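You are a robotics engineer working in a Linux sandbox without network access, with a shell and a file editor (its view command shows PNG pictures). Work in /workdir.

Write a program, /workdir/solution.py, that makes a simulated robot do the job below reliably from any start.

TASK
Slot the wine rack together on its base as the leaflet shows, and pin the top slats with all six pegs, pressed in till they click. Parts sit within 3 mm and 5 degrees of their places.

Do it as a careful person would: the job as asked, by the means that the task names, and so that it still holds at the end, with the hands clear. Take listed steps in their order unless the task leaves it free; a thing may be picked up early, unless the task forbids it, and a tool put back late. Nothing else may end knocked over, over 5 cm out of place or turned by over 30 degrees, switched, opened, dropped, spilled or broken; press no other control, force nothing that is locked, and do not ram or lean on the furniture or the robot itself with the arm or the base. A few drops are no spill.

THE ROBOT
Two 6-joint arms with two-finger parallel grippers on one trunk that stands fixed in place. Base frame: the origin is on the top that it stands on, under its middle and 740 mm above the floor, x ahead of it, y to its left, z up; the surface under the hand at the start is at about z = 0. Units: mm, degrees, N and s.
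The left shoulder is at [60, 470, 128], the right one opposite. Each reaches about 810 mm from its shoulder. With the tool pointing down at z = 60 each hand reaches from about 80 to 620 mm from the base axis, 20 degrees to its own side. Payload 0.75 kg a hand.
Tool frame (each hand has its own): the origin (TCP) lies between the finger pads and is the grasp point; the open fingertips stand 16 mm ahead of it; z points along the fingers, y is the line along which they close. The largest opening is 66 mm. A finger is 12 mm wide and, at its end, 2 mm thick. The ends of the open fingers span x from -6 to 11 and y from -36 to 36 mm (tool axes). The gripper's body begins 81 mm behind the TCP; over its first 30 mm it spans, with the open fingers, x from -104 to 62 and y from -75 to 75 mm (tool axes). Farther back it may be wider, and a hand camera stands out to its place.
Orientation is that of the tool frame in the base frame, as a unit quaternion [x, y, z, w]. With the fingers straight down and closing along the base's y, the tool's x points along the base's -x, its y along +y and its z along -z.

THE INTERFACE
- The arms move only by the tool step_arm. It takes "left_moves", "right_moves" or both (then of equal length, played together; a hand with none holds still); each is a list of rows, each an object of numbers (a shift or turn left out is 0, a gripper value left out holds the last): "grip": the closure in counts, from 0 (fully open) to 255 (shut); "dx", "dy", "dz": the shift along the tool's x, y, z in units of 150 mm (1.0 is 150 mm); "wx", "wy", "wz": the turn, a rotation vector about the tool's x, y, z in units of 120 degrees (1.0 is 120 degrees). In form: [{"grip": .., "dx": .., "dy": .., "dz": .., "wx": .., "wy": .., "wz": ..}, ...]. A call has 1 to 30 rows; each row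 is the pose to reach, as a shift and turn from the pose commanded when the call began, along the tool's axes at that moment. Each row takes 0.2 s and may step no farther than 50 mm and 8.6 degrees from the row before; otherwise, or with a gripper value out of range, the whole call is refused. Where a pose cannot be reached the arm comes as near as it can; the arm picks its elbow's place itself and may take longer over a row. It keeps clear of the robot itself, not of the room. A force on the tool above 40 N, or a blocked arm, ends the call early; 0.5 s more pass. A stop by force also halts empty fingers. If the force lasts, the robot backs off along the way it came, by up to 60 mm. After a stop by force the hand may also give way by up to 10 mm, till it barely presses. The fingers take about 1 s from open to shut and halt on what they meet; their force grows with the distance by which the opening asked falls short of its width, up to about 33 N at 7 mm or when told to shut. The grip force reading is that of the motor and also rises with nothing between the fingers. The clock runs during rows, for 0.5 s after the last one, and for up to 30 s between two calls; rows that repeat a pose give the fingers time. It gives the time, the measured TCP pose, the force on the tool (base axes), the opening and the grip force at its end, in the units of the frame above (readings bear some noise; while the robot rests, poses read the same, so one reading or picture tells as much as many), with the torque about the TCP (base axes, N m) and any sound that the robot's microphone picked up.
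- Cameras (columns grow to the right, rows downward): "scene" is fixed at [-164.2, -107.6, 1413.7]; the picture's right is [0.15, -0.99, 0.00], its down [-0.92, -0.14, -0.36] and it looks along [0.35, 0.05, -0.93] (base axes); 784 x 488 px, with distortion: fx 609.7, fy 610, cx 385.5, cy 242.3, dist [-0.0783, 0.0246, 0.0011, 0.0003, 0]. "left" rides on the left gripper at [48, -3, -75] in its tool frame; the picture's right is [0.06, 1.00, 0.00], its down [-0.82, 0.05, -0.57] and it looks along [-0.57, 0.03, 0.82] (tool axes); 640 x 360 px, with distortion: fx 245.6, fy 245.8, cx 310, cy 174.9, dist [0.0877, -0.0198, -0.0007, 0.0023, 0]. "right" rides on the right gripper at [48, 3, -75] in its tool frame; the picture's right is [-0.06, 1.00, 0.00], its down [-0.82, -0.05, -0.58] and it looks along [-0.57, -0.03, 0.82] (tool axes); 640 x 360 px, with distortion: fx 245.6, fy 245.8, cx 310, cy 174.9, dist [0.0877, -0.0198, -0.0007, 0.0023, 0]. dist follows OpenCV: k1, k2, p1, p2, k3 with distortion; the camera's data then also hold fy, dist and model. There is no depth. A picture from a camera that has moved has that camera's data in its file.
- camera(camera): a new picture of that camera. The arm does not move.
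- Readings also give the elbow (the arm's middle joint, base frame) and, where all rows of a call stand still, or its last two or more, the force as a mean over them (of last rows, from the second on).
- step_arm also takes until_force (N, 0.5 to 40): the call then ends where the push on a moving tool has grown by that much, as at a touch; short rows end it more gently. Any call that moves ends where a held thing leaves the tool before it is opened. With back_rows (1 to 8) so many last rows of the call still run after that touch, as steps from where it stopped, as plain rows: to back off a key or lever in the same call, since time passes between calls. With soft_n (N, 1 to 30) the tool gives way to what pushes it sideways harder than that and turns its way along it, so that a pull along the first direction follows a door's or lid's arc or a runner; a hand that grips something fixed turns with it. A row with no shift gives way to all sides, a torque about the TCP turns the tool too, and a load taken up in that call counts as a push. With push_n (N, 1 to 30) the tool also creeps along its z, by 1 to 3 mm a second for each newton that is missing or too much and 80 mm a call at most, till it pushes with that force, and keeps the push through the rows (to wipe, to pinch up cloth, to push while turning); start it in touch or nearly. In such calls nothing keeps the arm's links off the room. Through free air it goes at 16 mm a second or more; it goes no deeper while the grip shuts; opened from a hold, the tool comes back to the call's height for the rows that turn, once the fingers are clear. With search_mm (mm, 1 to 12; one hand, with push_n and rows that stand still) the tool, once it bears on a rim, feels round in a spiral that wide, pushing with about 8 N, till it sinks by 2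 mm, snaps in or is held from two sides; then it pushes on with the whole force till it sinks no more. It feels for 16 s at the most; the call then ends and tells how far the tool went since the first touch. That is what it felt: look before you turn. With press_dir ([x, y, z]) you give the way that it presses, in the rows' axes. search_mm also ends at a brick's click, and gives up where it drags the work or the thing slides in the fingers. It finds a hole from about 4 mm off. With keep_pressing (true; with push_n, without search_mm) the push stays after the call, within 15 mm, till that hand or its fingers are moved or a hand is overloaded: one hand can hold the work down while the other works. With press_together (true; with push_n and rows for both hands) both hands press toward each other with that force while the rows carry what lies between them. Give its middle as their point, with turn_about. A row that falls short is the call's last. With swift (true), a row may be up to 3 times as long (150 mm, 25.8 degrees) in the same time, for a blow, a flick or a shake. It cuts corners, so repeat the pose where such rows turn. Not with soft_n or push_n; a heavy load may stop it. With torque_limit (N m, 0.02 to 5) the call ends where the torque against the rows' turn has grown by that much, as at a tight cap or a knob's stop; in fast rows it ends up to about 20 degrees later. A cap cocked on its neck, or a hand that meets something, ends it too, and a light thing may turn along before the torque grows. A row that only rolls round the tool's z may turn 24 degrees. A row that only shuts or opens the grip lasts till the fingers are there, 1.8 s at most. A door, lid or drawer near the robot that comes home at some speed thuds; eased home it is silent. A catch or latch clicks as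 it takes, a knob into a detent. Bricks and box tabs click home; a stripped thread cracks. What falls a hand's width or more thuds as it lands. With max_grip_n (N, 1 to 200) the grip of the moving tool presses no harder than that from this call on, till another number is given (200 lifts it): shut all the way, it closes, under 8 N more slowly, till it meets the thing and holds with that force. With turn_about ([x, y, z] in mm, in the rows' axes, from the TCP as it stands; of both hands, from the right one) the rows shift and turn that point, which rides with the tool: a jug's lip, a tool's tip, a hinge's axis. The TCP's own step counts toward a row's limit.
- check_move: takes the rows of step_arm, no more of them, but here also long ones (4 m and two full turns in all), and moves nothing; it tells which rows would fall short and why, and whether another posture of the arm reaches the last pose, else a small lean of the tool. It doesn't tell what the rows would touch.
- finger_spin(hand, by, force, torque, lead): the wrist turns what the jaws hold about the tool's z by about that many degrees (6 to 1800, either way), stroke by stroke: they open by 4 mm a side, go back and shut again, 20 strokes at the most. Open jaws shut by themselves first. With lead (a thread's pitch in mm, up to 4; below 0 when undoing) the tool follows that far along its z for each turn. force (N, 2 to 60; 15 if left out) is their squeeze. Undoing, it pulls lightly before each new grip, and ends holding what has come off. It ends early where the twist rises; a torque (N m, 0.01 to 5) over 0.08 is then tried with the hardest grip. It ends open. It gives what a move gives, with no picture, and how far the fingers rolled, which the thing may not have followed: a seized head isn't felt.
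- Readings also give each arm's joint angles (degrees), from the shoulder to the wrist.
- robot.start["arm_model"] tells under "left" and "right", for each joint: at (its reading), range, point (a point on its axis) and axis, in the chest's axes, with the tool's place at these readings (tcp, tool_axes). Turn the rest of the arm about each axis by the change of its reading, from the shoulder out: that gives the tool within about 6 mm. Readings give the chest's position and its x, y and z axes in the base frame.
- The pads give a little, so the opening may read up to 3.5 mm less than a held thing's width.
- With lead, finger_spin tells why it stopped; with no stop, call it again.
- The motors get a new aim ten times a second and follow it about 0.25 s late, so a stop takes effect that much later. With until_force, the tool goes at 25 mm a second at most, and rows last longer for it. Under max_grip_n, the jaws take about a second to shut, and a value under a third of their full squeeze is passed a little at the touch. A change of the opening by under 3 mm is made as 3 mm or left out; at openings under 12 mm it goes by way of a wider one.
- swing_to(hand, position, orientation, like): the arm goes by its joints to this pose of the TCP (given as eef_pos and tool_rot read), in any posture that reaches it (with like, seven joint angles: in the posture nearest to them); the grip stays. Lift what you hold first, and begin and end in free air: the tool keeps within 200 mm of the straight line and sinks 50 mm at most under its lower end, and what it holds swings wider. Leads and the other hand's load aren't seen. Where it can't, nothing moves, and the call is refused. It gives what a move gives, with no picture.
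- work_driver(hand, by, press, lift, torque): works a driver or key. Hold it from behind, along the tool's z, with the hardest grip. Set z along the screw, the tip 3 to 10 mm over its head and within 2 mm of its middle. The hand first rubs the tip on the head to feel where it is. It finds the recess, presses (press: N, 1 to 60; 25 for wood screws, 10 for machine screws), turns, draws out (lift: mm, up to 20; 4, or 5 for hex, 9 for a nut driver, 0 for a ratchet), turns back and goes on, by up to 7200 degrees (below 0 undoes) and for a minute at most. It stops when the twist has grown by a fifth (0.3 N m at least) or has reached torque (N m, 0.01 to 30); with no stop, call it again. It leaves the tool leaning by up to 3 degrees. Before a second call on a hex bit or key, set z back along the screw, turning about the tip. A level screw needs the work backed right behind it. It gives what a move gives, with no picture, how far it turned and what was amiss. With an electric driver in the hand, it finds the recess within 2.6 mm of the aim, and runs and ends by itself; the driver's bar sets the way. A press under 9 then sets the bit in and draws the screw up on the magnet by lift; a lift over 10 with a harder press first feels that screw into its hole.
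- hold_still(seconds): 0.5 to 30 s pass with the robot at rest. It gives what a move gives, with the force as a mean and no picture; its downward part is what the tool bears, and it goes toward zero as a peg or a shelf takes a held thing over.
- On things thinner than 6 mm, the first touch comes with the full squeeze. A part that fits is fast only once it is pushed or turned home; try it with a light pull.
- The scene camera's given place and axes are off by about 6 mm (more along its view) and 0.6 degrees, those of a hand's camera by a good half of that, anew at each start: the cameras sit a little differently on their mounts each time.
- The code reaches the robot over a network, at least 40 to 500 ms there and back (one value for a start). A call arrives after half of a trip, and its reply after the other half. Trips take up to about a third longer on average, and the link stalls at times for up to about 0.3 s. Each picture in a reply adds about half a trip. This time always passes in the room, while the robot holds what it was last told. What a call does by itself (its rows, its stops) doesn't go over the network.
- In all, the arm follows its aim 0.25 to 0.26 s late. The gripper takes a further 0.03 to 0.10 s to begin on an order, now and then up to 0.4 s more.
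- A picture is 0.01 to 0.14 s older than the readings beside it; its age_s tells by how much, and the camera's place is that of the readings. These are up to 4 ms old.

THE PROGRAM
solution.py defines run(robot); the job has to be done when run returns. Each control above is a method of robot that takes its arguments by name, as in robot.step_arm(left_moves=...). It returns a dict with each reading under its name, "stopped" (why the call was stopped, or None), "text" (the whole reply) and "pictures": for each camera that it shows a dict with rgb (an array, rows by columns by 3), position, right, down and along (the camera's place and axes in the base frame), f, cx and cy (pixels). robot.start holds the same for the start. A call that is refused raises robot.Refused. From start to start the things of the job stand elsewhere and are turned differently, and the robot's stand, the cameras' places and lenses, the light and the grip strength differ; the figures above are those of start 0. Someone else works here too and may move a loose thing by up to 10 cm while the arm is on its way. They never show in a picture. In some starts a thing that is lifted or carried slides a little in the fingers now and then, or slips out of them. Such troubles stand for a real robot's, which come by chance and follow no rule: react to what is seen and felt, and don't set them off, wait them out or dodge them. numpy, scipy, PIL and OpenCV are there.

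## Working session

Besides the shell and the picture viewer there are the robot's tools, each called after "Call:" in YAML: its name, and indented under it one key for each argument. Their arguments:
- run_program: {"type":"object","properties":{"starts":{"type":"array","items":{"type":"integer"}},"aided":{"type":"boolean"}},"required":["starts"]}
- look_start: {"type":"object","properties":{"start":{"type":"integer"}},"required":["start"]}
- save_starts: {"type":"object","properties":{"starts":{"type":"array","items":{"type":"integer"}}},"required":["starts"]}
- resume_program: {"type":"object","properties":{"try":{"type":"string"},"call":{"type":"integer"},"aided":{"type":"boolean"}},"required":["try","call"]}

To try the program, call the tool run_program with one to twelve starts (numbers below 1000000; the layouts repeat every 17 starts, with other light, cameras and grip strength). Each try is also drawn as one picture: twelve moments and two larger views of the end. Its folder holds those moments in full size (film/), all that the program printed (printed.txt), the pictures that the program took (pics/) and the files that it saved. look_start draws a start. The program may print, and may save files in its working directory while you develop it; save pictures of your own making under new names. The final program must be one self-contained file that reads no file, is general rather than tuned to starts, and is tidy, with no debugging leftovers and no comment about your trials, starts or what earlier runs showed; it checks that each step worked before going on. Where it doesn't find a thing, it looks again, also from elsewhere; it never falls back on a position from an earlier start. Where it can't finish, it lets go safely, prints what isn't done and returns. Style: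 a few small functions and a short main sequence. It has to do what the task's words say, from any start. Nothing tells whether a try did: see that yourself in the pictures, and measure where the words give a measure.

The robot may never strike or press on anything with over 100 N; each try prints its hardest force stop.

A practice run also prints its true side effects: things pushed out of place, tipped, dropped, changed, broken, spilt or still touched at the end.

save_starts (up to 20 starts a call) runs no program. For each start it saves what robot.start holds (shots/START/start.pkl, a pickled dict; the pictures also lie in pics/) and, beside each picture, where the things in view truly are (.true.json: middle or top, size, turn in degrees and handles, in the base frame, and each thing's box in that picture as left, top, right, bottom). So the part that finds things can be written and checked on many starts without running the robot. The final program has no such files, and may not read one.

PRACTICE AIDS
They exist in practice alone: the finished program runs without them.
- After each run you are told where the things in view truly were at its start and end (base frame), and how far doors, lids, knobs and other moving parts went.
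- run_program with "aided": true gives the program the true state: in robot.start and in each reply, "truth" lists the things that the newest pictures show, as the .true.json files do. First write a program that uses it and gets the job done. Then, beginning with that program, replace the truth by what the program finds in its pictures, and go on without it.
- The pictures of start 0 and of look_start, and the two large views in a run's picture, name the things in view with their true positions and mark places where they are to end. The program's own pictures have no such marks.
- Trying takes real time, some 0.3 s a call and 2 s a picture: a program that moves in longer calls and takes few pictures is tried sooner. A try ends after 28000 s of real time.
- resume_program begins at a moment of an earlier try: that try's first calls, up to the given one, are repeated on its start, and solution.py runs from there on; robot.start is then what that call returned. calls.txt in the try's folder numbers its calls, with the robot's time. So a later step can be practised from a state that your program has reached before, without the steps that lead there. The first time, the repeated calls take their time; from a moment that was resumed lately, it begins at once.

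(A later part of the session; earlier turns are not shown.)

```bash
cd /workdir; cat src/e_find.py
```

```text
# ---------------------------------------------------------------- finding parts on the table

CELL, CORNER, CELLS = 3.0, np.array([-12.0, -696.0]), (268, 464)


def unexplained(sight, known):
    """The picture's class maps without what the robot and the known parts account for."""
    sight.refresh()
    classes = sight.classes.copy()
    for part in known:
        classes[sight.silhouette(apply(part.T, part.kind.points)), :BARE] = 0
    for hull, T in sight.robot_solids():
        classes[sight.silhouette(apply(T, hull.corners))] = 0
    return classes


def votes(sights, maps, colour, level):
    """From -1 to 1 for each cell at this height: is it filled with this colour, as seen from all sides?"""
    x, y = np.meshgrid(*((np.arange(n // 4) * 4 + 1.5) * CELL + c for n, c in zip(CELLS, CORNER)))
    total = np.zeros(CELLS[::-1] + (3,), np.float32)
    for sight, classes in zip(sights, maps):
        local = apply(inverse(sight.T), np.dstack([x, y, 0 * x + level])).astype(np.float32)
        sharpness = cv2.resize(np.minimum(sight.focal[0] / norm(local), 1) * (local[..., 2] > 0), CELLS)[..., None]
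        total += sharpness * cv2.remap(classes, cv2.resize(sight.pixels(local), CELLS), None, cv2.INTER_LINEAR)
    return (total[..., colour] - total[..., BARE]) / (total.sum(2) + 0.4)


def stencils(kind, rest):
    """For a few heights, weights that reward the part's section and punish the space round it."""
    reach = int(norm(apply(rest, kind.edges[:, :3])[:, :2]).max() / CELL) + 6
    x, y = np.meshgrid(*[np.arange(-reach, reach + 1) * CELL] * 2)
    top = apply(rest, kind.edges[:, :3])[:, 2].max()
    levels = (0.35 * top, 0.8 * top, top + 22)
    distances = [distance_to(kind.wood, apply(inverse(rest), np.dstack([x, y, 0 * x + z]))) for z in levels]
    near = cv2.dilate(np.uint8(np.minimum(*distances[:2]) < 0), np.ones((9, 9), np.uint8)) > 0
    out = []
    for level, distance in zip(levels, distances):
        inside, ring = distance < 0, near & (distance > 3)
        weights = inside / max(inside.sum(), 1) - 0.5 * ring / ring.sum()
        out.append((level, np.float32(weights * (0.4 if inside.any() else 0.2) * 1.4)))
    return out


def candidates(sights, known, kind, rest):
    """Likely poses of a part of this kind on the table, best first."""
    maps = [unexplained(sight, known) for sight in sights]
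    layers = [(votes(sights, maps, kind.colour, level), weights) for level, weights in stencils(kind, rest)]
    headings = {PEG: range(0, 360, 15), LEAFLET: range(-130, -49, 3)}.get(kind, range(0, 180, 3))
    best, best_heading = np.full(CELLS[::-1], -9, np.float32), np.zeros(CELLS[::-1])
    for heading in headings:
        score = 0
        for layer, weights in layers:
            M = cv2.getRotationMatrix2D((len(weights) // 2,) * 2, -heading, 1)
            score += cv2.filter2D(layer, -1, cv2.warpAffine(weights, M, weights.shape), borderType=cv2.BORDER_CONSTANT)
        best_heading[score > best] = heading
        best = np.maximum(best, score)
    j, i = np.nonzero((best == cv2.dilate(best, np.ones((7, 7), np.uint8))) & (best > 0.05))
    order = np.argsort(-best[j, i])[:40]
    i, j = i[order], j[order]
    return shift(CORNER[0] + CELL * i, CORNER[1] + CELL * j) @ turn('z', best_heading[j, i]) @ rest


def filling(sights, known, colour, points):
    """From -1 to 1 for each point: is it filled with this colour, going by the pictures in which nothing hides it?"""
    total, solids = np.zeros((len(points), 3)), [solid for part in known for solid in part.solids()]
    alike = [part for part in known if part.kind.colour == colour and part.kind is not LEAFLET]
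    for sight in sights:
        maps = unexplained(sight, [])
        maps[..., colour] = unexplained(sight, alike)[..., colour]
        i = np.flatnonzero(total[:, BARE] < 1.5)
        local = apply(inverse(sight.T), points[i])
        pixels = sight.pixels(local)
        shown = sight.shows(pixels) & (local[:, 2] > 20)
        i, seen = i[shown], maps[tuple(pixels[shown, ::-1].round().astype(int).T)]
        wood = seen[:, BARE] < 0.5
        seen[wood] *= ~hidden(sight.T[:3, 3], points[i[wood]], solids)[:, None]
        total[i] += seen
    share = (3 * total[:, colour] - 2 * total.sum(1)) / (total.sum(1) + 2)
    i = np.flatnonzero(total.sum(1) < 1)
    share[i] -= 0.5 * (Room(solids).gaps([(np.zeros((1, 3)), shift(*points[i].T), 0)], 0.0) < 0)
    return share.clip(-1)


def landings(sights, known, kind, place, count=8, cell=5.0):
    """Poses about this place, also tilted or on top of others, in which a part fills what is unexplained."""
    origin, shape = np.r_[place[:2] - 55 * cell, cell / 2], (110, 110, 56)
    points = origin + cell * np.stack(combinations(*map(range, shape)), 1)
    shares = filling(sights, known, kind.colour, points)
    volume = np.pad(shares.reshape(shape), 1, constant_values=-0.5)
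    body = RANDOM.uniform(kind.low, kind.high, (300, 3))
    body = body[distance_to(kind.wood, body) < -1][:150] - kind.middle

    def score(poses):
        cells = (body @ np.swapaxes(poses[:, :3, :3], 1, 2) + poses[:, None, :3, 3] - origin) / cell + 1.5
        return volume.take(np.ravel_multi_index(cells.astype(int).T, volume.shape, 'clip')).mean(0)

    odds = np.maximum(shares, 1e-6) ** 3
    x, y, z = RANDOM.choice(points, 20000, p=odds / odds.sum()).T
    heading, roll = RANDOM.uniform(0, 360, (2, len(x)))
    poses = shift(x, y, z) @ turn('z', heading) @ turn('y', RANDOM.normal(0, 30, len(x))) @ turn('x', roll)
    poses = poses[np.argsort(-score(poses))[:400]]
    for reach in np.linspace(1, 0.1, 120):
        moved = poses @ twist(reach * RANDOM.normal(0, [20, 5, 5, 20, 5, 5], (len(poses), 6)))
        poses = np.where((score(moved) > score(poses))[:, None, None], moved, poses)
    poses, best = poses[np.argsort(-score(poses))], []
    while len(poses) and len(best) < count:
        best.append(poses[0] @ shift(*-kind.middle))
        apart = inverse(poses[0]) @ poses
        poses = poses[(norm(apart[:, :3, 3]) > 20) | (np.abs(np.einsum('kii->ki', apart)).min(1) < 0.9)]
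    return best


def overlap(part, others):
    """How deep the part reaches into any of the others."""
    return max([-distance_to(b.kind.solids, apply(inverse(b.T) @ a.T, a.kind.inner_points)).min()
                for other in others for a, b in ((part, other), (other, part))], default=-99)


def remember(*things):
    return [(thing, dict(vars(thing))) for thing in things]


def restore(states):
    for thing, state in states:
        vars(thing).update(state)


class Scene:
    """The parts, the cameras, and what is believed about them."""

    def __init__(self, start):
        self.arms = [Arm('left', 1, start), Arm('right', -1, start)]
        self.overview = SceneCamera(start)
        self.parts = [Part(kind) for kind, count in (
            (BASE, 1), (HOLDER, 1), (DRILLED, 2), (NOTCHED, 2), (RAIL, 4), (SLAT, 3), (LEAFLET, 1), (PEG, 6))
            for _ in range(count)]
        self.base, self.table_colour = self.parts[0], {}
        self.belief, self.phantoms = Belief([*self.arms, self.overview, *self.parts]), []

    def known(self, but=()):
        return [part for part in self.parts if part.T is not None and part not in but]

    def missing(self):
        return [part for part in self.parts if part.T is None]

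    def loose(self):
        return [part for part in self.known(self.fast()) if part.kind in HOLDS and not part.home]

    def rack(self):
        return [self.base] + [part for part in self.known() if part.slot is not None]

    def fast(self):
        """The parts that cannot be taken off the rack: pressed pegs, slats with a peg, planks with others on top."""
        racked = self.rack()[1:]
        top = max((part.slot[2, 3] for part in racked), default=0)
        pinned = [part.slot[1, 3] for part in racked if part.kind is PEG]
        return [part for part in racked
                if {PEG: part.home, SLAT: part.slot[1, 3] in pinned}.get(part.kind, part.slot[2, 3] < top)]

    def in_heap(self, part):
        """Tells whether the part has fallen over, or is close to one that has."""
        return overlap(part, [other for other in self.loose() if other.fallen()]) > -12

    def solids(self, but=()):
        return [solid for part in self.known([*but, *(arm.load for arm in self.arms)]) for solid in part.solids()]

    def other(self, arm):
        return self.arms[arm is self.arms[0]]

    def room(self, arm, solids, other_at=None):
        """What this arm has to keep clear of; the other arm is taken to be parked unless its posture is given."""
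        other = self.other(arm)
        if other_at is None:
            return Room(TABLE + FIXTURES + solids + other.solids(other.parked()))
        return Room(TABLE + FIXTURES + solids + other.solids(other_at) + (other.load.solids() if other.load else []))

    def set_down(self, part, T, doubt):
        """Takes the part to be resting at about T."""
        part.T = part.kind.righted(T)
        self.belief.forget(part, 0)
        self.slide([part], doubt)

    def unsettle(self, part, doubt):
        """Allows for the part having shifted and tipped by about doubt."""
        self.belief.loosen([part], doubt * np.array([1.5, 1, 1, 2, 0.7, 0.7]), part.T @ shift(*part.kind.middle))

    def slide(self, parts, doubt):
        """Allows for the parts having slid over the table together by about doubt."""
        heading = 120 / norm(parts[0].kind.high - parts[0].kind.low)
        self.belief.loosen(parts, doubt * np.array([1, 1, 0.01, 0.005, 0.005, heading]), shift(*parts[0].middle()))

    def jiggle(self, doubt):
        """Allows for the play in the rack's joints: planks tip sideways, slats slide along."""
        for part in self.rack()[1:]:
            play = (0.3, 0.05, 0.03, 0.05, 0.01, 0.02) if part.kind is SLAT else (0.05, 0.05, 0.02, 0.12, 0.01, 0.02)
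            self.belief.loosen([part], doubt * np.array(play), part.T)

    def traces(self, sights, parts):
        return [trace for sight in sights if parts for trace in sight.trace(parts, self.known(parts))]

    def realign(self, parts, sights, reaches, covariance=None, samples=200, vague=20):
        """Moves doubtful parts together to where they fit these pictures best, and tells how well."""
        traces = sorted(self.traces(sights, parts), key=lambda trace: -trace.weight.sum())[:4 + 2 * len(parts)]
        frame = parts[0].T
        views = [inverse(trace.sight.T) @ frame for trace in traces]

        def score(steps, reach):
            moves = twist(steps)
            return sum(t.evidence(A @ moves @ inverse(A), reach) for t, A in zip(traces, views)) + np.zeros(len(steps))

        covariance = self.belief.covariance(parts[0]) if covariance is None else covariance
        best = best_step(score, covariance, reaches, samples)
        for part in parts:
            part.T = frame @ twist(best) @ inverse(frame) @ part.T
        return score(best[None], 1.5)[0] / (agreement(traces)[1] + vague)

    def learn_colours(self, sights):
        for owner in (*self.arms, self.overview):
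            colours = np.vstack([sight.table_colours() for sight in sights if sight.owner is owner])
            redness = colours[:, 0] / colours[:, 1]
            self.table_colour[owner] = np.median(colours[redness < np.percentile(redness, 50)], 0)
        for sight in sights:
            sight.classify(self.table_colour[sight.owner])

    def calibrate(self, owner, sights):
        """Learns a camera's true geometry from its pictures of the known parts; tells how well they fit then."""
        for share, reaches in ((1.0, (14, 12, 10, 8, 6)), (0.1, (6, 5, 4, 3, 2, 2))):
            traces = self.traces(sights, self.known())
            step = best_step(lambda steps, reach: sum(t.evidence(twist(-steps @ t.sight.leverage.T), reach)
                                                      for t in traces) + np.zeros(len(steps)),
                             share * self.belief.covariance(owner), reaches, 400)
            self.belief.push(owner, step)
        self.belief.update(self.traces(sights, self.known()), (3, 2, 2), keep=False)
        traces = self.traces(sights, self.known())
        self.belief.update(traces, (1.5, 1, 1), keep=False)
        return agreement(traces)[0]

    def find_base(self, sights):
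        """Places the base by the overview alone."""
        overviews, guesses = [sight for sight in sights if sight.owner is self.overview], [(0, None)]
        for source in (overviews, sights):
            for T in candidates(source, [], BASE, BASE.rest)[:4]:
                self.set_down(self.base, T, 15.0)
                guesses.append((self.realign([self.base], overviews[-2:], (6, 4, 2.5, 1.5)), self.base.T))
        self.base.T = max(guesses, key=lambda guess: guess[0])[1]
        if self.base.T is not None:
            self.set_down(self.base, self.base.T, 15.0)
            self.belief.update(self.traces(overviews, [self.base]), (2, 1, 1))

    def calibrate_arms(self, sights):
        """Calibrates both arms on the base or, where that shows too poorly, on all that the other cameras find."""
        self.find_base(sights)
        weak = [arm for arm in self.arms if not self.calibrate_surely(arm, sights, 0.7)]
        if weak:
            self.forget_parts()
            self.find([sight for sight in sights if sight.owner not in weak])
            weak = [arm for arm in weak if not self.calibrate_surely(arm, sights, 0.55)]
            self.forget_parts()
        return not weak

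    def forget_parts(self):
        for part in self.parts:
            part.T = None

    def calibrate_surely(self, arm, sights, least):
        sights = [sight for sight in sights if sight.owner is arm]
        things = self.belief, self.overview, *self.known(), *self.arms, *sights
        before, tries = remember(*things), []
        while len(tries) < 5 and not any(fit > least + 0.05 for fit, _ in tries):
            tries.append((self.calibrate(arm, sights), remember(*things)))
            restore(before)
        fit, state = max(tries, key=lambda attempt: attempt[0])
        if fit > least:
            restore(state)
            self.belief.update(self.traces(sights, self.known()), (1,))
        return fit > least

    def place_missing(self, missing, sights, rejected):
        """Puts each missing part on the best free candidate."""
        for kind in dict.fromkeys(part.kind for part in missing):
            found = iter(candidates(sights, self.known(), kind, kind.rest))
            for part in [part for part in missing if part.kind is kind]:
                if not any(self.try_candidate(part, T, self.near_enough(part, sights), rejected) for T in found):
                    part.T = None

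    def near_enough(self, part, sights):
        return [sight for sight in sights if part.kind is not PEG or sight.owner is not self.overview]

    def place_lost(self, part, sights):
        """Puts a part where it fits best: where it was last seen, or standing, lying or leaning somewhere else."""
        kind, others, last, small = part.kind, self.known(), part.last_seen, part.kind is PEG
        sights = [copy.copy(sight) for sight in self.near_enough(part, sights)]
        for sight in sights:
            sight.classes = unexplained(sight, [other for other in self.loose() if other.kind.high[0] == kind.high[0]])
        poses = [T for rest in kind.ways_to_land() for T in candidates(sights, others, kind, rest)[:3]]
        fits = [self.try_landing(part, T, 0.5, sights) for T in [last.T, *poses, *map(kind.end_for_end, poses * small)]]
        if kind in HOLDS and not small:
            fits += [self.try_landing(part, T, 5.0, sights) for T in landings(sights, others, kind, last.middle())]
            best = sorted(fits, key=lambda fit: -fit[0])[:4]
            fits += [self.try_landing(part, T, doubt, sights) for _, T in best for doubt in (2.0, 6.0)]
        worth, T = max(fits, key=lambda fit: fit[0])
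        self.set_down(part, T, 2.0)
        self.unsettle(part, 0.3 if small else 2.0)
        if worth < (0.1 if small else 0.2) or not self.rests_well(part):
            part.T = None

    def try_landing(self, part, T, doubt, sights):
        """The best pose near T and its worth, which grows with how much of the part shows."""
        self.set_down(part, T, 4.0)
        self.unsettle(part, doubt)
        fit = self.realign([part], sights, (6, 4, 2.5, 1.5), samples=300, vague=20 if part.kind is PEG else 150)
        return fit * (1 if self.rests_well(part) else 0.6) * (1 - doubt / 100), part.T

    def rests_well(self, part):
        """Tells whether the part neither floats nor reaches into anything but loose parts, which may have moved."""
        lowest = apply(part.T, part.kind.points)[:, 2].min()
        return (max(overlap(part, self.known([part, *self.loose()])), -lowest) < 5
                and max(overlap(part, self.known([part])), -lowest) > -20)

    def try_hole(self, peg, hole, sights):
        """Stands the peg in the hole if it fits well there, and better than where it is; tells whether it does."""
        was, play = peg.T, np.diag([0.6, 0.6, 2.5, 1.5, 1.5, 0]) ** 2
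        fits = [(0.45 if was is None else max(self.realign([peg], sights, ()), 0.25), was)]
        for height in (2, 9, 16):
            peg.T = hole @ shift(0, 0, height)
            fits.append((self.realign([peg], sights, (3, 2, 1.5), play), peg.T))
        peg.T = max(fits, key=lambda fit: fit[0])[1]
        if peg.T is not was:
            self.belief.forget(peg, play)
            self.belief.update(self.traces(sights, [peg]), (1,))
        return peg.T is not was

    def try_candidate(self, part, T, sights, rejected):
        part.T, small, fits = T, part.kind is PEG, []
        if any(kind is part.kind and norm(part.middle() - at) < 10 for kind, at in rejected):
            return False
        if overlap(part, self.known([part])) > (2.5 if small or part.kind is SLAT else 3.5):
            return False
        for T in [T] + [PEG.end_for_end(T)] * small:
            self.set_down(part, T, 6.0 if part.kind in (PEG, LEAFLET) else 2.5)
            fits.append((self.realign([part], sights, (4, 2.5, 1.5)), part.T))
        fit, T = max(fits, key=lambda fit: fit[0])
        self.set_down(part, T, 3.0)
        return not small or fit > 0.4 and overlap(part, self.known([part])) < 2.5

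    def try_as(self, board, kind, T, sights):
        """By how much the edges that are found outweigh the others, were the board of this kind and at T."""
        guess = Part(kind)
        guess.T = T
        traces = [trace for sight in sights for trace in sight.trace([guess], self.known([board]))]
        for trace in traces:
            trace.equations(1)
        share, amount = agreement(traces)
        return (share - 0.5) * amount

    def sort_boards(self, boards, sights):
        """Tells the drilled boards from the notched ones by their top edges."""
        lead = {b: self.try_as(b, NOTCHED, b.T, sights) - self.try_as(b, DRILLED, b.T, sights) for b in boards}
        kinds = sorted((board.kind for board in boards), key=BOARDS.index)
        for board, kind in zip(sorted(boards, key=lambda board: -lead[board]), kinds):
            board.kind = kind

    def check_boards(self, sights):
        """Boards that were lost may have been mixed up or turned over. Puts that right; tells whether it had to."""
        mistaken = False
        for board in [part for part in self.loose() if part.kind in BOARDS and part.last_seen]:
            guesses = [(NOTCHED, board.T), (DRILLED, board.T), (DRILLED, board.T @ DRILLED.flip)]
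            fits = np.array([self.try_as(board, *guess, sights) for guess in guesses]) - [0, 0, 5]
            if fits.max() > fits[BOARDS.index(board.kind)] + 13:
                (board.kind, T), mistaken = guesses[fits.argmax()], True
                self.set_down(board, T, 1.0)
                self.unsettle(board, 1.0)
        return mistaken

    def recalibrate_overview(self, sights):
        self.belief.forget(self.overview, np.diag(self.overview.DOUBT ** 2) / 4)
        overviews = [sight for sight in sights if sight.owner is self.overview]
        self.calibrate(self.overview, overviews[-1:])
        self.belief.update(self.traces(overviews, self.known()), (1,))

    def find(self, sights):
        """Looks for all missing parts in these pictures: first the large ones, then the pegs."""
        for small in (False, True):
            wanted, rejected = [part for part in self.missing() if (part.kind is PEG) == small], list(self.phantoms)
            for part in wanted:
                if part.last_seen:
                    self.place_lost(part, sights)
            self.sift(wanted, sights)
            for _ in range(4):
                missing = [part for part in wanted if part.T is None and (small or not part.last_seen)]
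                self.place_missing(missing, sights, rejected)
                wrong = self.sift(missing, sights)
                rejected += wrong
                if not wrong:
                    break
        self.check_boards(sights)
        self.belief.update(self.traces(sights, self.known()), (1,))

    def sift(self, parts, sights):
        """Fits those of the parts that have just been placed, and takes back the ones that do not show there."""
        fresh, wrong = [part for part in parts if part.T is not None], []
        traces = self.fit_fresh(fresh, sights) if fresh else []
        for part in fresh:
            share, amount = likeness([t for t in traces if self.near_enough(part, [t.sight])], [part])
            if share < (0.53 if part.kind is PEG else 0.45) or amount < 15:
                wrong.append((part.kind, part.middle()))
                part.T = None
            elif part.last_seen and norm(part.middle() - part.last_seen.middle()) < 3:
                part.plainness *= 0.6
        return wrong

    def fit_fresh(self, fresh, sights):
        self.belief.update(self.traces(sights, self.known()), (2, 1.5), keep=False)
        self.sort_boards([part for part in fresh if part.kind in BOARDS], sights)
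        for part in fresh:
            if part.kind is not PEG:
                self.realign([part], sights, (4, 2.5, 1.5), np.diag([15.0 ** 2, 0, 0, 0, 0, 0]), 64)
        traces = self.traces(sights, self.known())
        self.belief.update(traces, (1.5, 1, 1), keep=False)
        return traces

    def follow(self, sights, doubtful=()):
        """Follows all parts in new pictures; those that are no longer where they were count as missing."""
        for part in self.known(self.rack() + [arm.load for arm in self.arms]):
            self.slide([part], 0.15)
        self.slide(self.rack(), 0.3)
        self.jiggle(1.0)
        for arm in self.arms:
            self.belief.P[arm_joints := self.belief.slots[arm][:6], arm_joints] += 0.01 ** 2
        for part in doubtful:
            self.realign([part], sights, (6, 4, 2.5, 1.5))
        traces = self.traces(sights, self.known())
        self.belief.update(traces, (2.5, 1.5, 1, 1))
        astray = [part for part in self.known() if self.is_astray(part, traces)]
        for part in astray:
            if part.slot is None or self.base not in astray:
                self.chase(part, sights)
        check_holes(self, sights)
        return traces

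    def is_astray(self, part, traces):
        """Tells whether the part is not where it was thought to be. The base stands for all that is fast on it."""
        fast = self.fast()
        share, amount = likeness(traces, [part, *fast * (part is self.base)])
        if part in fast and part.kind in (PEG, SLAT):
            return False
        if part.kind is PEG:
            return share < 0.22 * part.plainness and amount > 25
        return share < (0.15 if part in fast else 0.35) * part.plainness and amount > (100 if part in fast else 60)

    def chase(self, part, sights):
        """Seeks a part ever farther from where it was; if it is not there, it counts as missing."""
        group = self.rack() if part is self.base else [part]
        before = remember(self.belief, self.overview, *self.arms, *self.parts, *sights)
        holder = next((arm for arm in self.arms if arm.load is part), None)
        for far in (1, 4, 8)[:2 + (part is self.base)]:
            if holder:
                self.belief.loosen(group, [4 * far, 1, 4 * far, 2, 6 * far + 12 * (part.kind is PEG), 2], holder.pose())
            elif part.slot is not None or part.fallen():
                self.unsettle(part, 2.5 * far)
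            else:
                self.slide(group, 7.0 * (far if part is self.base else 1))
            self.realign(group, sights, (10, 7, 5, 3, 2, 1.5), samples=300 * far)
            traces = self.traces(sights, group)
            self.belief.update(traces, (2.5, 1.5, 1, 1))
            share, amount = likeness(traces)
            if share > 0.45 and amount > 15:
                part.home = part.home and (part in self.fast() or misfit(self, part, part.slot).max() < 3)
                return
            restore(before)
        if holder or part is self.base:
            part.plainness *= 0.8
            raise Trouble('the %s cannot be made out' % part.kind.name)
        part.lose()
```

View /workdir/runs/040_start155/film.png

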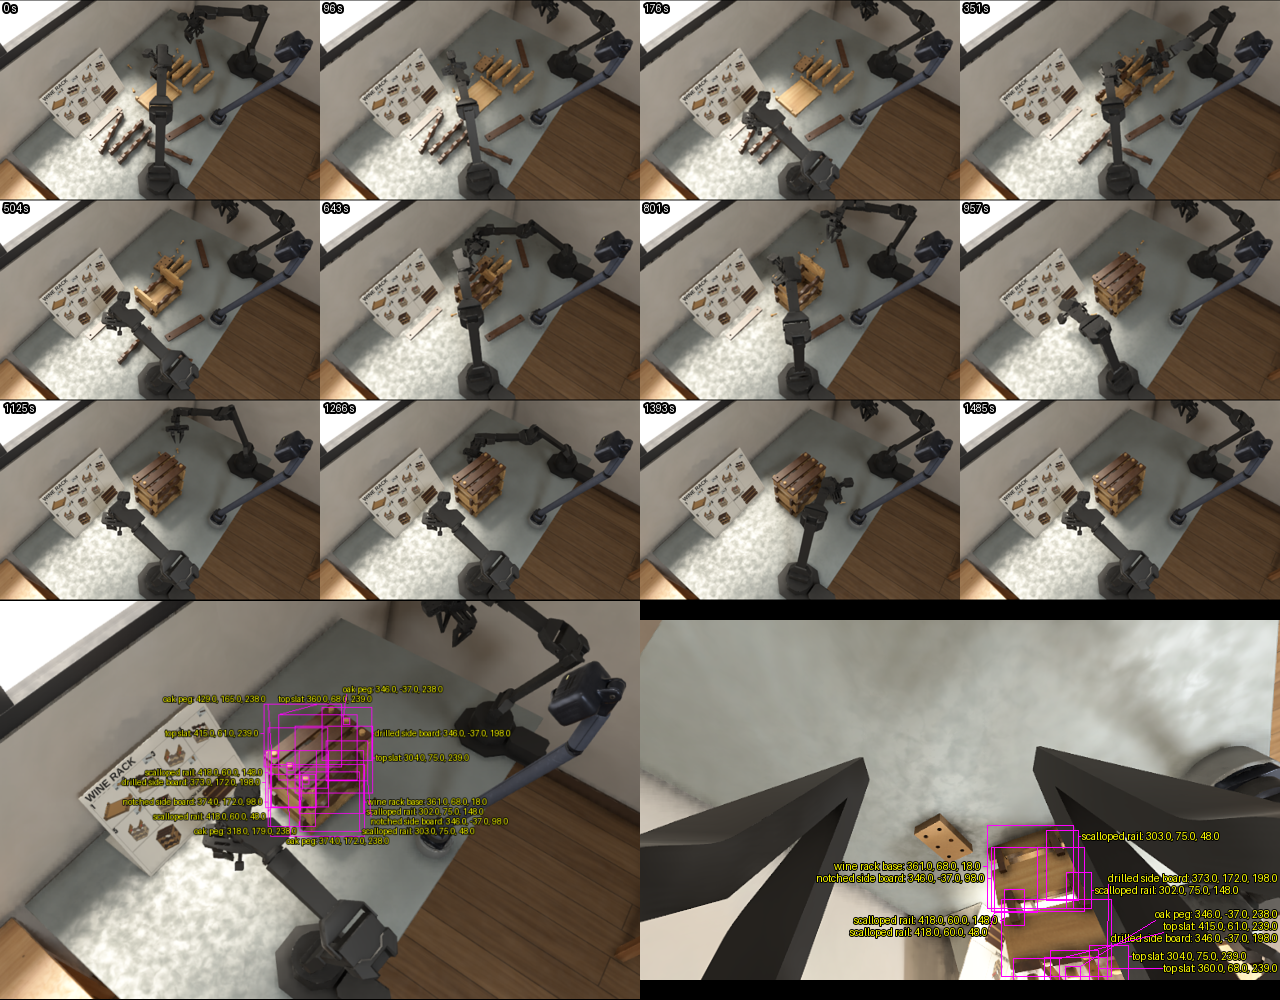

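```bash
cd /workdir; cat dev/t82.py; cat dev/bare.py; cat dev/hooks.py; cat dev/footer.py; cat runs/040_start160/printed.txt
```

```text
from bare import *
r=Bare('040_start160');S=r.built();R=S.arms[1]
pegs=[p for p in S.parts if p.kind is PEG];p=pegs[0]
for q in pegs: q.T=None
slats=[q for q in S.parts if q.kind is SLAT]
S.slide(S.rack(),3);S.jiggle(4)
for g in ((600,600),(607,607)): S.follow(r.sights(S,*g))
r.widths={'right':14.};ss=r.sights(S,624,625);S.follow(ss);tip=(R.pose()@shift(3,0,10))[:3,3]
slot=min(STAGES[5][1],key=lambda T:norm((S.base.T@T)[:2,3]-tip[:2]));print(tip,(S.base.T@slot)[:3,3],slot[:3,3])
for q,T in zip(pegs[1:],STAGES[5][1]):
    pass
p.T=shift(*tip)@shift(0,0,-32);S.belief.forget(p,np.diag([4,4,4,8,8,0.])**2);R.load=p
S.realign([p],ss,(8,6,4,2.5,1.5),samples=600);R.grip=inverse(R.pose())@p.T
slat=min(slats,key=lambda q:abs(q.slot[1,3]-slot[1,3]));board=min([q for q in S.parts if q.kind is DRILLED],key=lambda q:abs(q.slot[0,3]-slot[0,3]))
ims=[]
for n in (624,627,632,636,639,644,649,654,659):
    ss=r.sights(S,n,n+1)
    p.T=R.pose()@R.grip;S.belief.loosen([p],np.r_[1.5,.6,1.5,2,6,2],R.pose());S.jiggle(3)
    tr=S.follow(ss,[p]);R.grip=inverse(R.pose())@p.T
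    B=inverse(S.base.T@slot)
    bh=min(apply(B@board.T,SEATS[DRILLED]),key=norm);sh=min(apply(B@slat.T,SEATS[SLAT]),key=norm)
    print(n,np.round(likeness(tr,[p]),2),'tip',(B@p.T)[:3,3],'tilt',np.degrees((B@p.T)[:2,2]),'board',bh,'slat',sh,'tool',(B@R.pose())[:3,3],'mis',misfit(S,p,slot))
    for s in ss:
        if n in (627,636,639,649):
            u=s.project(p.middle());k=3;rr=66
            ims.append(cv2.getRectSubPix(draw(s,tr,k),(2*rr*k,2*rr*k),tuple(u*k)))
cv2.imwrite('/tmp/p.png',np.vstack([np.hstack(ims[0::2]),np.hstack(ims[1::2])]))
print((inverse(S.base.T)@R.pose())[:3,2])
"""runs without logs: postures come from the pictures"""
from rp import *
class Bare(Run):
    def __init__(s,name):
        Run.__init__(s,name);s.start=pickle.load(open('/workdir/shots/%s/start.pkl'%name.split('start')[1],'rb'));s.widths={}
    def pose(s,S,call):
        for a in S.arms:
            own=[n for n,f in s.pics.items() if f.endswith(a.name+'.png')]
            near=[n for n in own if abs(n-call)<=2 and all(k in s.pics for k in range(min(n,call),max(n,call)))]
            if near: a.q=a.posture_at(json.load(open(s.pics[near[0]][:-4]+'.json')))
            else: a.q=a.parked()
            a.width=s.widths.get(a.name,66.)
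    def survey(s):
        S=Scene(s.start);sights=s.sights(S,1,39);S.learn_colours(sights);return S,sights
    def built(s):
        f='/tmp/%s.pkl'%s.dir.split('/')[-1];S,sights=s.survey()
        if not os.path.exists(f):
            S.calibrate_arms(sights);S.find(sights);S.recalibrate_overview(sights)
            pickle.dump(([(a.offset,a.root,a.mount) for a in S.arms],S.overview.T,[(p.T,p.kind.name) for p in S.parts],S.belief.P),open(f,'wb'))
        A,S.overview.T,Ts,S.belief.P=pickle.load(open(f,'rb'))
        for a,v in zip(S.arms,A): a.offset,a.root,a.mount=v
        for p,(T,k) in zip(S.parts,Ts): p.T,p.kind=T,KINDS[k]
        for kind,slots in STAGES[:5]:
            for slot in slots:
                p=next(p for p in S.parts if p.kind is kind and p.slot is None);p.slot,p.home,p.T=slot,True,S.base.T@slot
                S.belief.forget(p,np.diag([1,1,.3,.3,.1,.1]))
        return S
"""Development logging round the real program."""
import os,sys,time,pickle,json,traceback,copyreg
import numpy as np,cv2
np.set_printoptions(precision=1,suppress=True,linewidth=200)
def install(G):
    cfg=json.load(open('/workdir/dev/cfg.json'))
    st=dict(calls=0,clock=0,looks=0,rig=None);f=[None];data=[]
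    def log(*a):
        if f[0] is None: f[0]=open('log.txt','a')
        print('[%d %.0fs]'%(st['calls'],st['clock']),*a,file=f[0],flush=True)
    G['log']=log;G['ST']=st
    Rig,Scene=G['Rig'],G['Scene'];inverse,untwist,agreement,apply=G['inverse'],G['untwist'],G['agreement'],G['apply']
    def name(p): return '%s%d'%(p.kind.name[0],st['rig'].scene.parts.index(p))
    def wrap(owner,key,before=None,after=None):
        d=owner if isinstance(owner,dict) else None
        orig=d[key] if d else getattr(owner,key)
        def w(*a,**k):
            m=before(*a,**k) if before else None
            r=orig(*a,**k)
            if after: after(r,m,*a,**k)
            return r
        if d: d[key]=w
        else: setattr(owner,key,w)
    class Proxy:
        def __init__(s,robot): s.r=robot;s.start=robot.start;s.Refused=robot.Refused
        def __getattr__(s,n):
            def w(**k):
                try: r=getattr(s.r,n)(**k)
                except s.Refused as e: log('REFUSED',n,e);raise
                st['calls']+=1
                if 'clock' in r: st['clock']=r['clock']
                if r.get('stopped'): log('STOP',r['stopped'],r['text'][:400])
                extra=[l for l in r.get('text','').split('\n') if any(w in l.lower() for w in ('click','thud','sound','short','crack','heard','left the'))]
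                if extra: log('TEXT',extra)
                if r.get('truth'): st['truth']=r['truth']
                return r
            return w
    def after_call(r,m,rig,control,**k):
        data.append(dict(n=st['calls'],control=control,moved=[a for a in k if 'moves' in a],arms=[dict(q=a.q,c=a.command,strain=a.ways,bias=a.bias,w=a.width,load=a.load and a.load.kind.name,F=r[a.name+'_force'],M=r[a.name+'_torque']) for a in rig.arms]))
    wrap(Rig,'call',None,after_call)
    def after_straight(r,m,rig,arm,T,pace=.2,free=True):
        P=arm.pose();log('  straight',arm.name[0],'d',T[:3,3]-m[:3,3],'err',P[:3,3]-T[:3,3],untwist(inverse(T)@P)[3:],'F',np.array(r[arm.name+'_force']),'' if free else 'CONTACT')
    wrap(Rig,'straight',lambda rig,arm,*a,**k:arm.pose(),after_straight)
    wrap(Rig,'travel',None,lambda r,m,rig,arm,q:log('  travel',arm.name[0],arm.pose()[:3,3],'err',arm.pose()[:3,3]-arm.frames(q)[5][:3,3]))
    wrap(Rig,'open_to',None,lambda r,m,rig,arm,w:log('  grip',arm.name[0],w,'->',arm.width))
    def draw(s,traces):
        im=np.clip(s.image,0,255).astype(np.uint8)[...,::-1];im=cv2.resize(im,None,fx=2,fy=2,interpolation=cv2.INTER_CUBIC)
        for t in traces:
            if t.sight is s and t.part.T is not None:
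                t.place();e,c=t.match(1)
                for u,a,b in zip(t.at,e,c): cv2.circle(im,tuple(np.round(u*2+.5).astype(int)),1,(0,255,0) if abs(a)<1 and b>.15 else (255,0,0),-1)
        return im
    def before_look(rig,*o,**k): return {p:p.T for p in rig.scene.known()},[a.grip for a in rig.arms]
    def after_look(tr,m,rig,*o,**k):
        S=rig.scene;out=[]
        for p,T in m[0].items():
            sh,am=agreement(tr,[p])
            if p.T is None: out.append('%s LOST(%.2f/%d)'%(name(p),sh,am));continue
            d=p.middle()-apply(T,p.kind.middle)
            if np.abs(d).max()>.8 or (sh<.5 and am>25) or any(a.load is p for a in rig.arms): out.append('%s %s %.2f/%d'%(name(p),d,sh,am))
        for a,g in zip(rig.arms,m[1]):
            if a.load and a.load.T is not None: out.append('inhand %s'%untwist(a.grip@st['plan'].tool))
        p=st.get('plan')
        if p and p.slot is not None and p.part.T is not None:
            ft=apply(inverse(G['fitted_slot'](S,p.part.kind,p.slot))@p.part.T,G['FEET'][p.part.kind]);ft=ft[np.argsort(ft[:,0])]-G['FEET'][p.part.kind]
            if np.abs(ft).max()<50: out.append('feet %s'%ft.ravel())
        sights=list(dict.fromkeys(t.sight for t in tr))
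        log('  look',' '.join('%s:%.2f'%(s.owner.name[0],agreement([t for t in tr if t.sight is s])[0]) for s in sights),'|',' ; '.join(out))
        os.makedirs('ov',exist_ok=True)
        if cfg.get('overlays',True):
            for s in sights: cv2.imwrite('ov/%04d_%s.jpg'%(st['calls'],s.owner.name),draw(s,tr),[cv2.IMWRITE_JPEG_QUALITY,85])
    wrap(Rig,'look',before_look,after_look)
    wrap(Rig,'watch',None,lambda r,m,rig,arm,*a,**k:log('  watch',arm.name[0],arm.pose()[:3,3],'NONE' if r is None else ''))
    wrap(Scene,'chase',lambda S,p,s:log('  chase',name(p)))
    wrap(Scene,'find',lambda S,s:[p for p in S.parts if p.T is None],lambda r,m,S,s:log('find',' '.join('%s%s'%(name(p),'?' if p.T is None else p.middle()[:2].round().astype(int)) for p in m)))
    KINDS={k.name:k for k in G.values() if isinstance(k,G['Kind'])};SLOTS=[T for _,s in G['STAGES'] for T in s]
    def snapshot(rig):
        S=rig.scene;os.makedirs('snap',exist_ok=True)
        plain=lambda o:{k:v for k,v in vars(o).items() if isinstance(v,(np.ndarray,float,int,bool,str,type(None)))}
        pickle.dump(dict(parts=[dict(plain(p),seen=p.last_seen and p.last_seen.T,kind=p.kind.name,slot=None if p.slot is None else [k for k,T in enumerate(SLOTS) if T is p.slot][0]) for p in S.parts],
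            arms=[plain(a) for a in S.arms],overview=S.overview.T,P=S.belief.P,colours=[S.table_colour[o] for o in (*S.arms,S.overview)],start=st['start']),open('snap/%04d.pkl'%st['calls'],'wb'))
    def reload(path,robot):
        d=pickle.load(open(path,'rb'));st['start']=robot.start=d['start'];rig=Rig(robot);S=rig.scene
        for p,v in zip(S.parts,d['parts']): vars(p).update(v,kind=KINDS[v['kind']],slot=None if v['slot'] is None else SLOTS[v['slot']])
        for k in cfg.get('lost',[]): S.parts[k].seen=G['shift'](300,0,200)
        for p in S.parts:
            if getattr(p,'seen',None) is not None: p.last_seen=G['Part'](p.kind);p.last_seen.T=p.seen
        for a,v in zip(S.arms,d['arms']): vars(a).update(v)
        S.overview.T,S.belief.P=d['overview'],d['P'];S.table_colour=dict(zip((*S.arms,S.overview),d['colours']));st['calls']=int(path[-8:-4])
        return rig
    G['reload_snapshot']=reload
    def before_carry(rig,p):
        st['plan']=p;snapshot(rig)
        log('CARRY',p.arm.name,name(p.part),p.part.middle(),'->',apply(p.goal,p.part.kind.middle),'relay' if p.slot is None else 'slot','cost %.1f'%p.cost,'lean %.0f/%.0f'%tuple(np.degrees(np.arccos(-(T@p.tool)[2,2])) for T in (p.part.T,p.goal)),'at',p.tool[:3,3],'cpu %.0f'%time.process_time())
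        if cfg.get('stop_at')==p.part.kind.name and p.slot is not None: raise KeyboardInterrupt
    def after_carry(r,m,rig,p):
        st['plan']=None;st['n']=st.get('n',0)+1
        if st['n']>=cfg.get('carries',999): snapshot(rig);raise KeyboardInterrupt
    wrap(G,'carry_out',before_carry,after_carry)
    wrap(G,'press',lambda rig,p:(snapshot(rig),log('PRESS',name(p))),lambda r,m,rig,p:log('  pressed',p.home))
    wrap(Rig,'bear_down',None,lambda r,m,rig,arm,T,F,side=0:log('  bear',arm.name[0],F,'err',arm.pose()[:3,3]-T[:3,3],'F',np.array(r[arm.name+'_force']),'lean %.0f'%np.degrees(np.arccos(-T[2,2]))))
    if cfg.get('presspics'): wrap(Rig,'bear_down',None,lambda r,m,rig,arm,T,F,side=0:(rig.scene.belief.loosen([p for p in rig.scene.rack() if p.kind.name=='peg' and not p.home],[1,1,4,0,0,0],T*0+np.eye(4)),rig.look(rig.scene.other(arm))))
    def after_attempt(r,m,rig,*a):
        if len(rig.scene.known())<len(rig.scene.parts):
            snapshot(rig);log('MISSING',[name(p) for p in rig.scene.parts if p.T is None]);st['miss']=st.get('miss',0)+1
            if st['miss']>=cfg.get('misses',3): raise KeyboardInterrupt
    wrap(G,'find_missing',None,after_attempt)
    wrap(G,'inspect',None,lambda r,m,rig:log('INSPECT',' '.join('%s%s'%(name(p),G['misfit'](rig.scene,p,p.slot)) for p in rig.scene.rack()[1:])))
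    wrap(G,'recover',lambda rig:log('RECOVER'))
    wrap(Rig,'wiggle',None,lambda r,m,rig,arm,T:log('  wiggle err',arm.pose()[:3,3]-T[:3,3]))
    def before_bring(rig,arm,tool):
        todo=st.setdefault('drops',list(cfg.get('drop',[])))
        rnd=np.random.default_rng(int(abs(arm.q[0]*1000)))
        if arm.load.kind.name in todo and st['plan'] and st['plan'].slot is not None and not arm.load.failed_holds and rnd.random()<cfg.get('dropp',1):
            todo.remove(arm.load.kind.name)
            S=rig.scene;way=G['route'](arm,arm.solve(G['shift'](0,0,30 if arm.load.kind.name=='peg' else 55)@tool),S.room(arm,S.solids(),S.other(arm).q),G['Room']([(G['OVER_RACK'],S.base.T)]) if arm.load.kind.name=='peg' else None)
            way=np.vstack([G['between'](a,b) for a,b in zip(way,way[1:])]);way=way[:2+int(rnd.uniform(*cfg.get('dropat',(0,.6)))*len(way))]
            rig.glide({arm:way[1:]});log('DROP at',arm.load.middle());w=arm.width
            rig.open_to(arm,min(w+12,66));rig.open_to(arm,0);G['check_hold'](arm)
    wrap(G,'bring',before_bring)
    wrap(G,'plan_push',None,lambda r,m,S,p:(snapshot(st['rig']),log('PUSH',name(p),p.middle(),r[0].name,r[1][:3,3],r[2][:3,3],'->',apply(r[3],p.kind.middle))))
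    def prn(*a,**k): log('PRINT',*a);print('[%d]'%st['calls'],*[str(x)[:110] for x in a])
    G['print']=prn
    main=G['run']
    def run(robot):
        robot=Proxy(robot)
        if cfg.get('resume'):
            rig=reload(cfg['resume'],robot);G['Rig']=lambda r:rig;st['rig']=rig
            G['survey']=lambda rig:rig.pictures(*rig.arms)
        else:
            st['start']={k:v for k,v in robot.start.items() if k!='pictures'};st['start']['pictures']={c:{k:v for k,v in p.items() if k!='rgb'} for c,p in robot.start['pictures'].items()}
            wrap(Rig,'__init__',lambda rig,r:st.update(rig=rig))
        try:
            if cfg.get('script'): exec(open(cfg['script']).read(),dict(G,rig=st['rig'],robot=robot,snapshot=snapshot))
            else: main(robot)
        except KeyboardInterrupt: pass
        except Exception: log(traceback.format_exc());print(traceback.format_exc()[-500:])
        finally:
            pickle.dump(data,open('data.pkl','wb'));print('calls',st['calls'],'clock',st['clock'],'cpu %.0f'%time.process_time())
            if st['rig'] and st['rig'].scene.table_colour:
                S=st['rig'].scene;print('home',' '.join(name(p) for p in S.parts if p.home))
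    return run


import sys; sys.path.insert(0,'/workdir/dev')
import hooks
run=hooks.install(globals())
Trying again, as no way for the left arm
Trying again, as the arm was stopped in row 5 (right hand): the held thing left the tool; the commanded pose is now the measured one
Trying again, as the arm was stopped in row 7 (right hand): the held thing left the tool; the commanded pose is now the measured one
Trying again, as the arm was stopped in row 5 (right hand): the held thing left the tool; the commanded pose is now the measured one
Trying again, as the peg does not find the hole in the board
Trying again, as the base cannot be made out
Trying again, as the base cannot be made out
Trying again, as the arm was stopped in row 19 (left hand): the force on the tool passed its limit at 49 N (the readings are from after the stop); the commanded pose is now the measured one
Trying again, as no way for the left arm
Trying again, as the arm was stopped in row 6 (left hand): the held thing left the tool; the commanded pose is now the measured one
Trying again, as the drilled board cannot be made out
Trying again, as the drilled board cannot be made out
Trying again, as a board has been taken for another
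Giving up, as the notched board cannot be made out
Not in place: notched board, drilled board, slat, peg, peg, peg, peg
```

```bash
cd /workdir; sed -n 610,705p runs/040_start160/calls.txt | cut -c1-200
```

```text
610 988.0 s step_arm
611 991.8 s step_arm
612 995.4 s step_arm
613 995.4 s camera
614 995.5 s camera
615 996.8 s step_arm
616 998.8 s step_arm
617 1000.0 s step_arm
618 1001.1 s step_arm
619 1003.3 s step_arm
620 1008.4 s step_arm
621 1012.7 s step_arm
622 1016.9 s step_arm
623 1020.7 s step_arm
624 1020.8 s camera
625 1020.9 s camera
626 1022.5 s step_arm
627 1022.6 s camera
628 1022.7 s camera
629 1024.0 s step_arm
630 1025.1 s step_arm
631 1027.5 s step_arm
632 1027.6 s camera
633 1027.7 s camera
634 1031.9 s step_arm
635 1033.5 s step_arm
636 1033.6 s camera
637 1033.7 s camera
638 1035.3 s step_arm
639 1035.4 s camera
640 1035.5 s camera
641 1036.8 s step_arm
642 1038.0 s step_arm
643 1039.5 s step_arm
644 1039.6 s camera
645 1039.7 s camera
646 1041.0 s step_arm
647 1042.2 s step_arm
648 1043.7 s step_arm
649 1043.8 s camera
650 1043.9 s camera
651 1045.2 s step_arm
652 1046.3 s step_arm
653 1047.9 s step_arm
654 1048.0 s camera
655 1048.1 s camera
656 1049.4 s step_arm
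657 1050.5 s step_arm
658 1052.1 s step_arm
659 1052.2 s camera
660 1052.3 s camera
661 1053.2 s swing_to
662 1056.9 s step_arm
663 1059.1 s step_arm
664 1059.9 s swing_to
665 1062.9 s step_arm
666 1065.7 s step_arm
667 1067.6 s step_arm
668 1068.8 s step_arm
669 1070.0 s step_arm
670 1071.2 s step_arm
671 1072.9 s step_arm
672 1074.1 s step_arm
673 1075.5 s step_arm
674 1077.5 s step_arm
675 1077.5 s camera
676 1081.4 s step_arm
677 1082.8 s step_arm
678 1082.8 s camera
679 1082.9 s camera
680 1083.0 s camera
681 1087.0 s step_arm
682 1090.4 s step_arm
683 1093.8 s step_arm
684 1097.0 s step_arm
685 1097.0 s camera
686 1097.1 s camera
687 1101.2 s step_arm
688 1104.3 s step_arm
689 1105.3 s step_arm
690 1108.9 s step_arm
691 1112.3 s step_arm
692 1112.3 s camera
693 1112.4 s camera
694 1113.9 s step_arm
695 1115.9 s step_arm
696 1117.2 s step_arm
697 1119.4 s step_arm
698 1123.8 s step_arm
699 1123.9 s camera
700 1124.0 s camera
701 1126.4 s step_arm
702 1127.8 s step_arm
703 1129.2 s step_arm
704 1130.5 s step_arm
705 1131.9 s step_arm
```

```bash
cd /workdir/dev; time python3 t82.py
```

```text
[430.2 -76.6 298.1] [429.6 -76.2 218.8] [-105.  -56.  219.]
624 [ 0.9 63. ] tip [-1.5 -2.1 44.5] tilt [ 2.3 -0.1] board [-1.   0.3 14.1] slat [-1.3 -0.4 25.8] tool [-4.1  5.5 87.1] mis [ 0.5  2.1 44.6]
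627 [ 0.8 62.9] tip [-2.6  0.6 33.3] tilt [ 0.8 -0.5] board [-1.6  0.2 14.1] slat [-1.8 -0.4 25.7] tool [-7.   7.7 75.5] mis [ 0.6  0.5 33.4]
632 [ 0.6 59. ] tip [-6.3  0.9 21.7] tilt [4.2 0.3] board [-1.9  0.2 14.1] slat [-2.  -0.2 25.8] tool [-9.4  8.5 63.6] mis [ 2.9  1.  21.7]
636 [ 0.7 58.2] tip [ 1.   0.7 14.2] tilt [-4.8 -2.2] board [-1.5  0.2 14.1] slat [-1.  -0.4 25.8] tool [-8.   6.3 55.3] mis [ 0.5  0.  14.2]
639 [ 0.7 56.7] tip [-0.6  1.  14.2] tilt [-5.2 -1.3] board [-1.1  0.2 14.1] slat [-0.2 -0.2 25.8] tool [-10.    7.4  55.1] mis [ 1.8  0.5 14.2]
644 [ 0.7 56.9] tip [ 3.3  0.4 14.6] tilt [-7.4 -0.2] board [-1.2  0.2 14.1] slat [ 0.7 -0.2 25.7] tool [-7.3  7.7 55.5] mis [ 0.9  0.3 14.5]
649 [ 0.7 56. ] tip [-1.2  0.8 14.1] tilt [-6.7  0.2] board [-1.4  0.1 14.1] slat [ 0.4 -0.4 25.7] tool [-11.4   8.3  54.7] mis [ 3.1  1.  14. ]
654 [ 0.7 57.6] tip [ 2.2 -1.2 14.6] tilt [-3.2  1.4] board [-1.4  0.2 14. ] slat [ 0.4 -1.1 25.7] tool [-5.7  7.2 55.1] mis [ 1.6  0.2 14.7]
659 [ 0.6 55.9] tip [-5.2 -2.1 14.4] tilt [-3.   2.1] board [-1.6  0.1 14. ] slat [-1.1 -2.8 27.2] tool [-13.1   6.8  54.8] mis [ 4.9  0.  13.7]
[ 0.4 -0.4 -0.8]
real	0m2.293s
user	0m2.074s
sys	0m0.160s
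```

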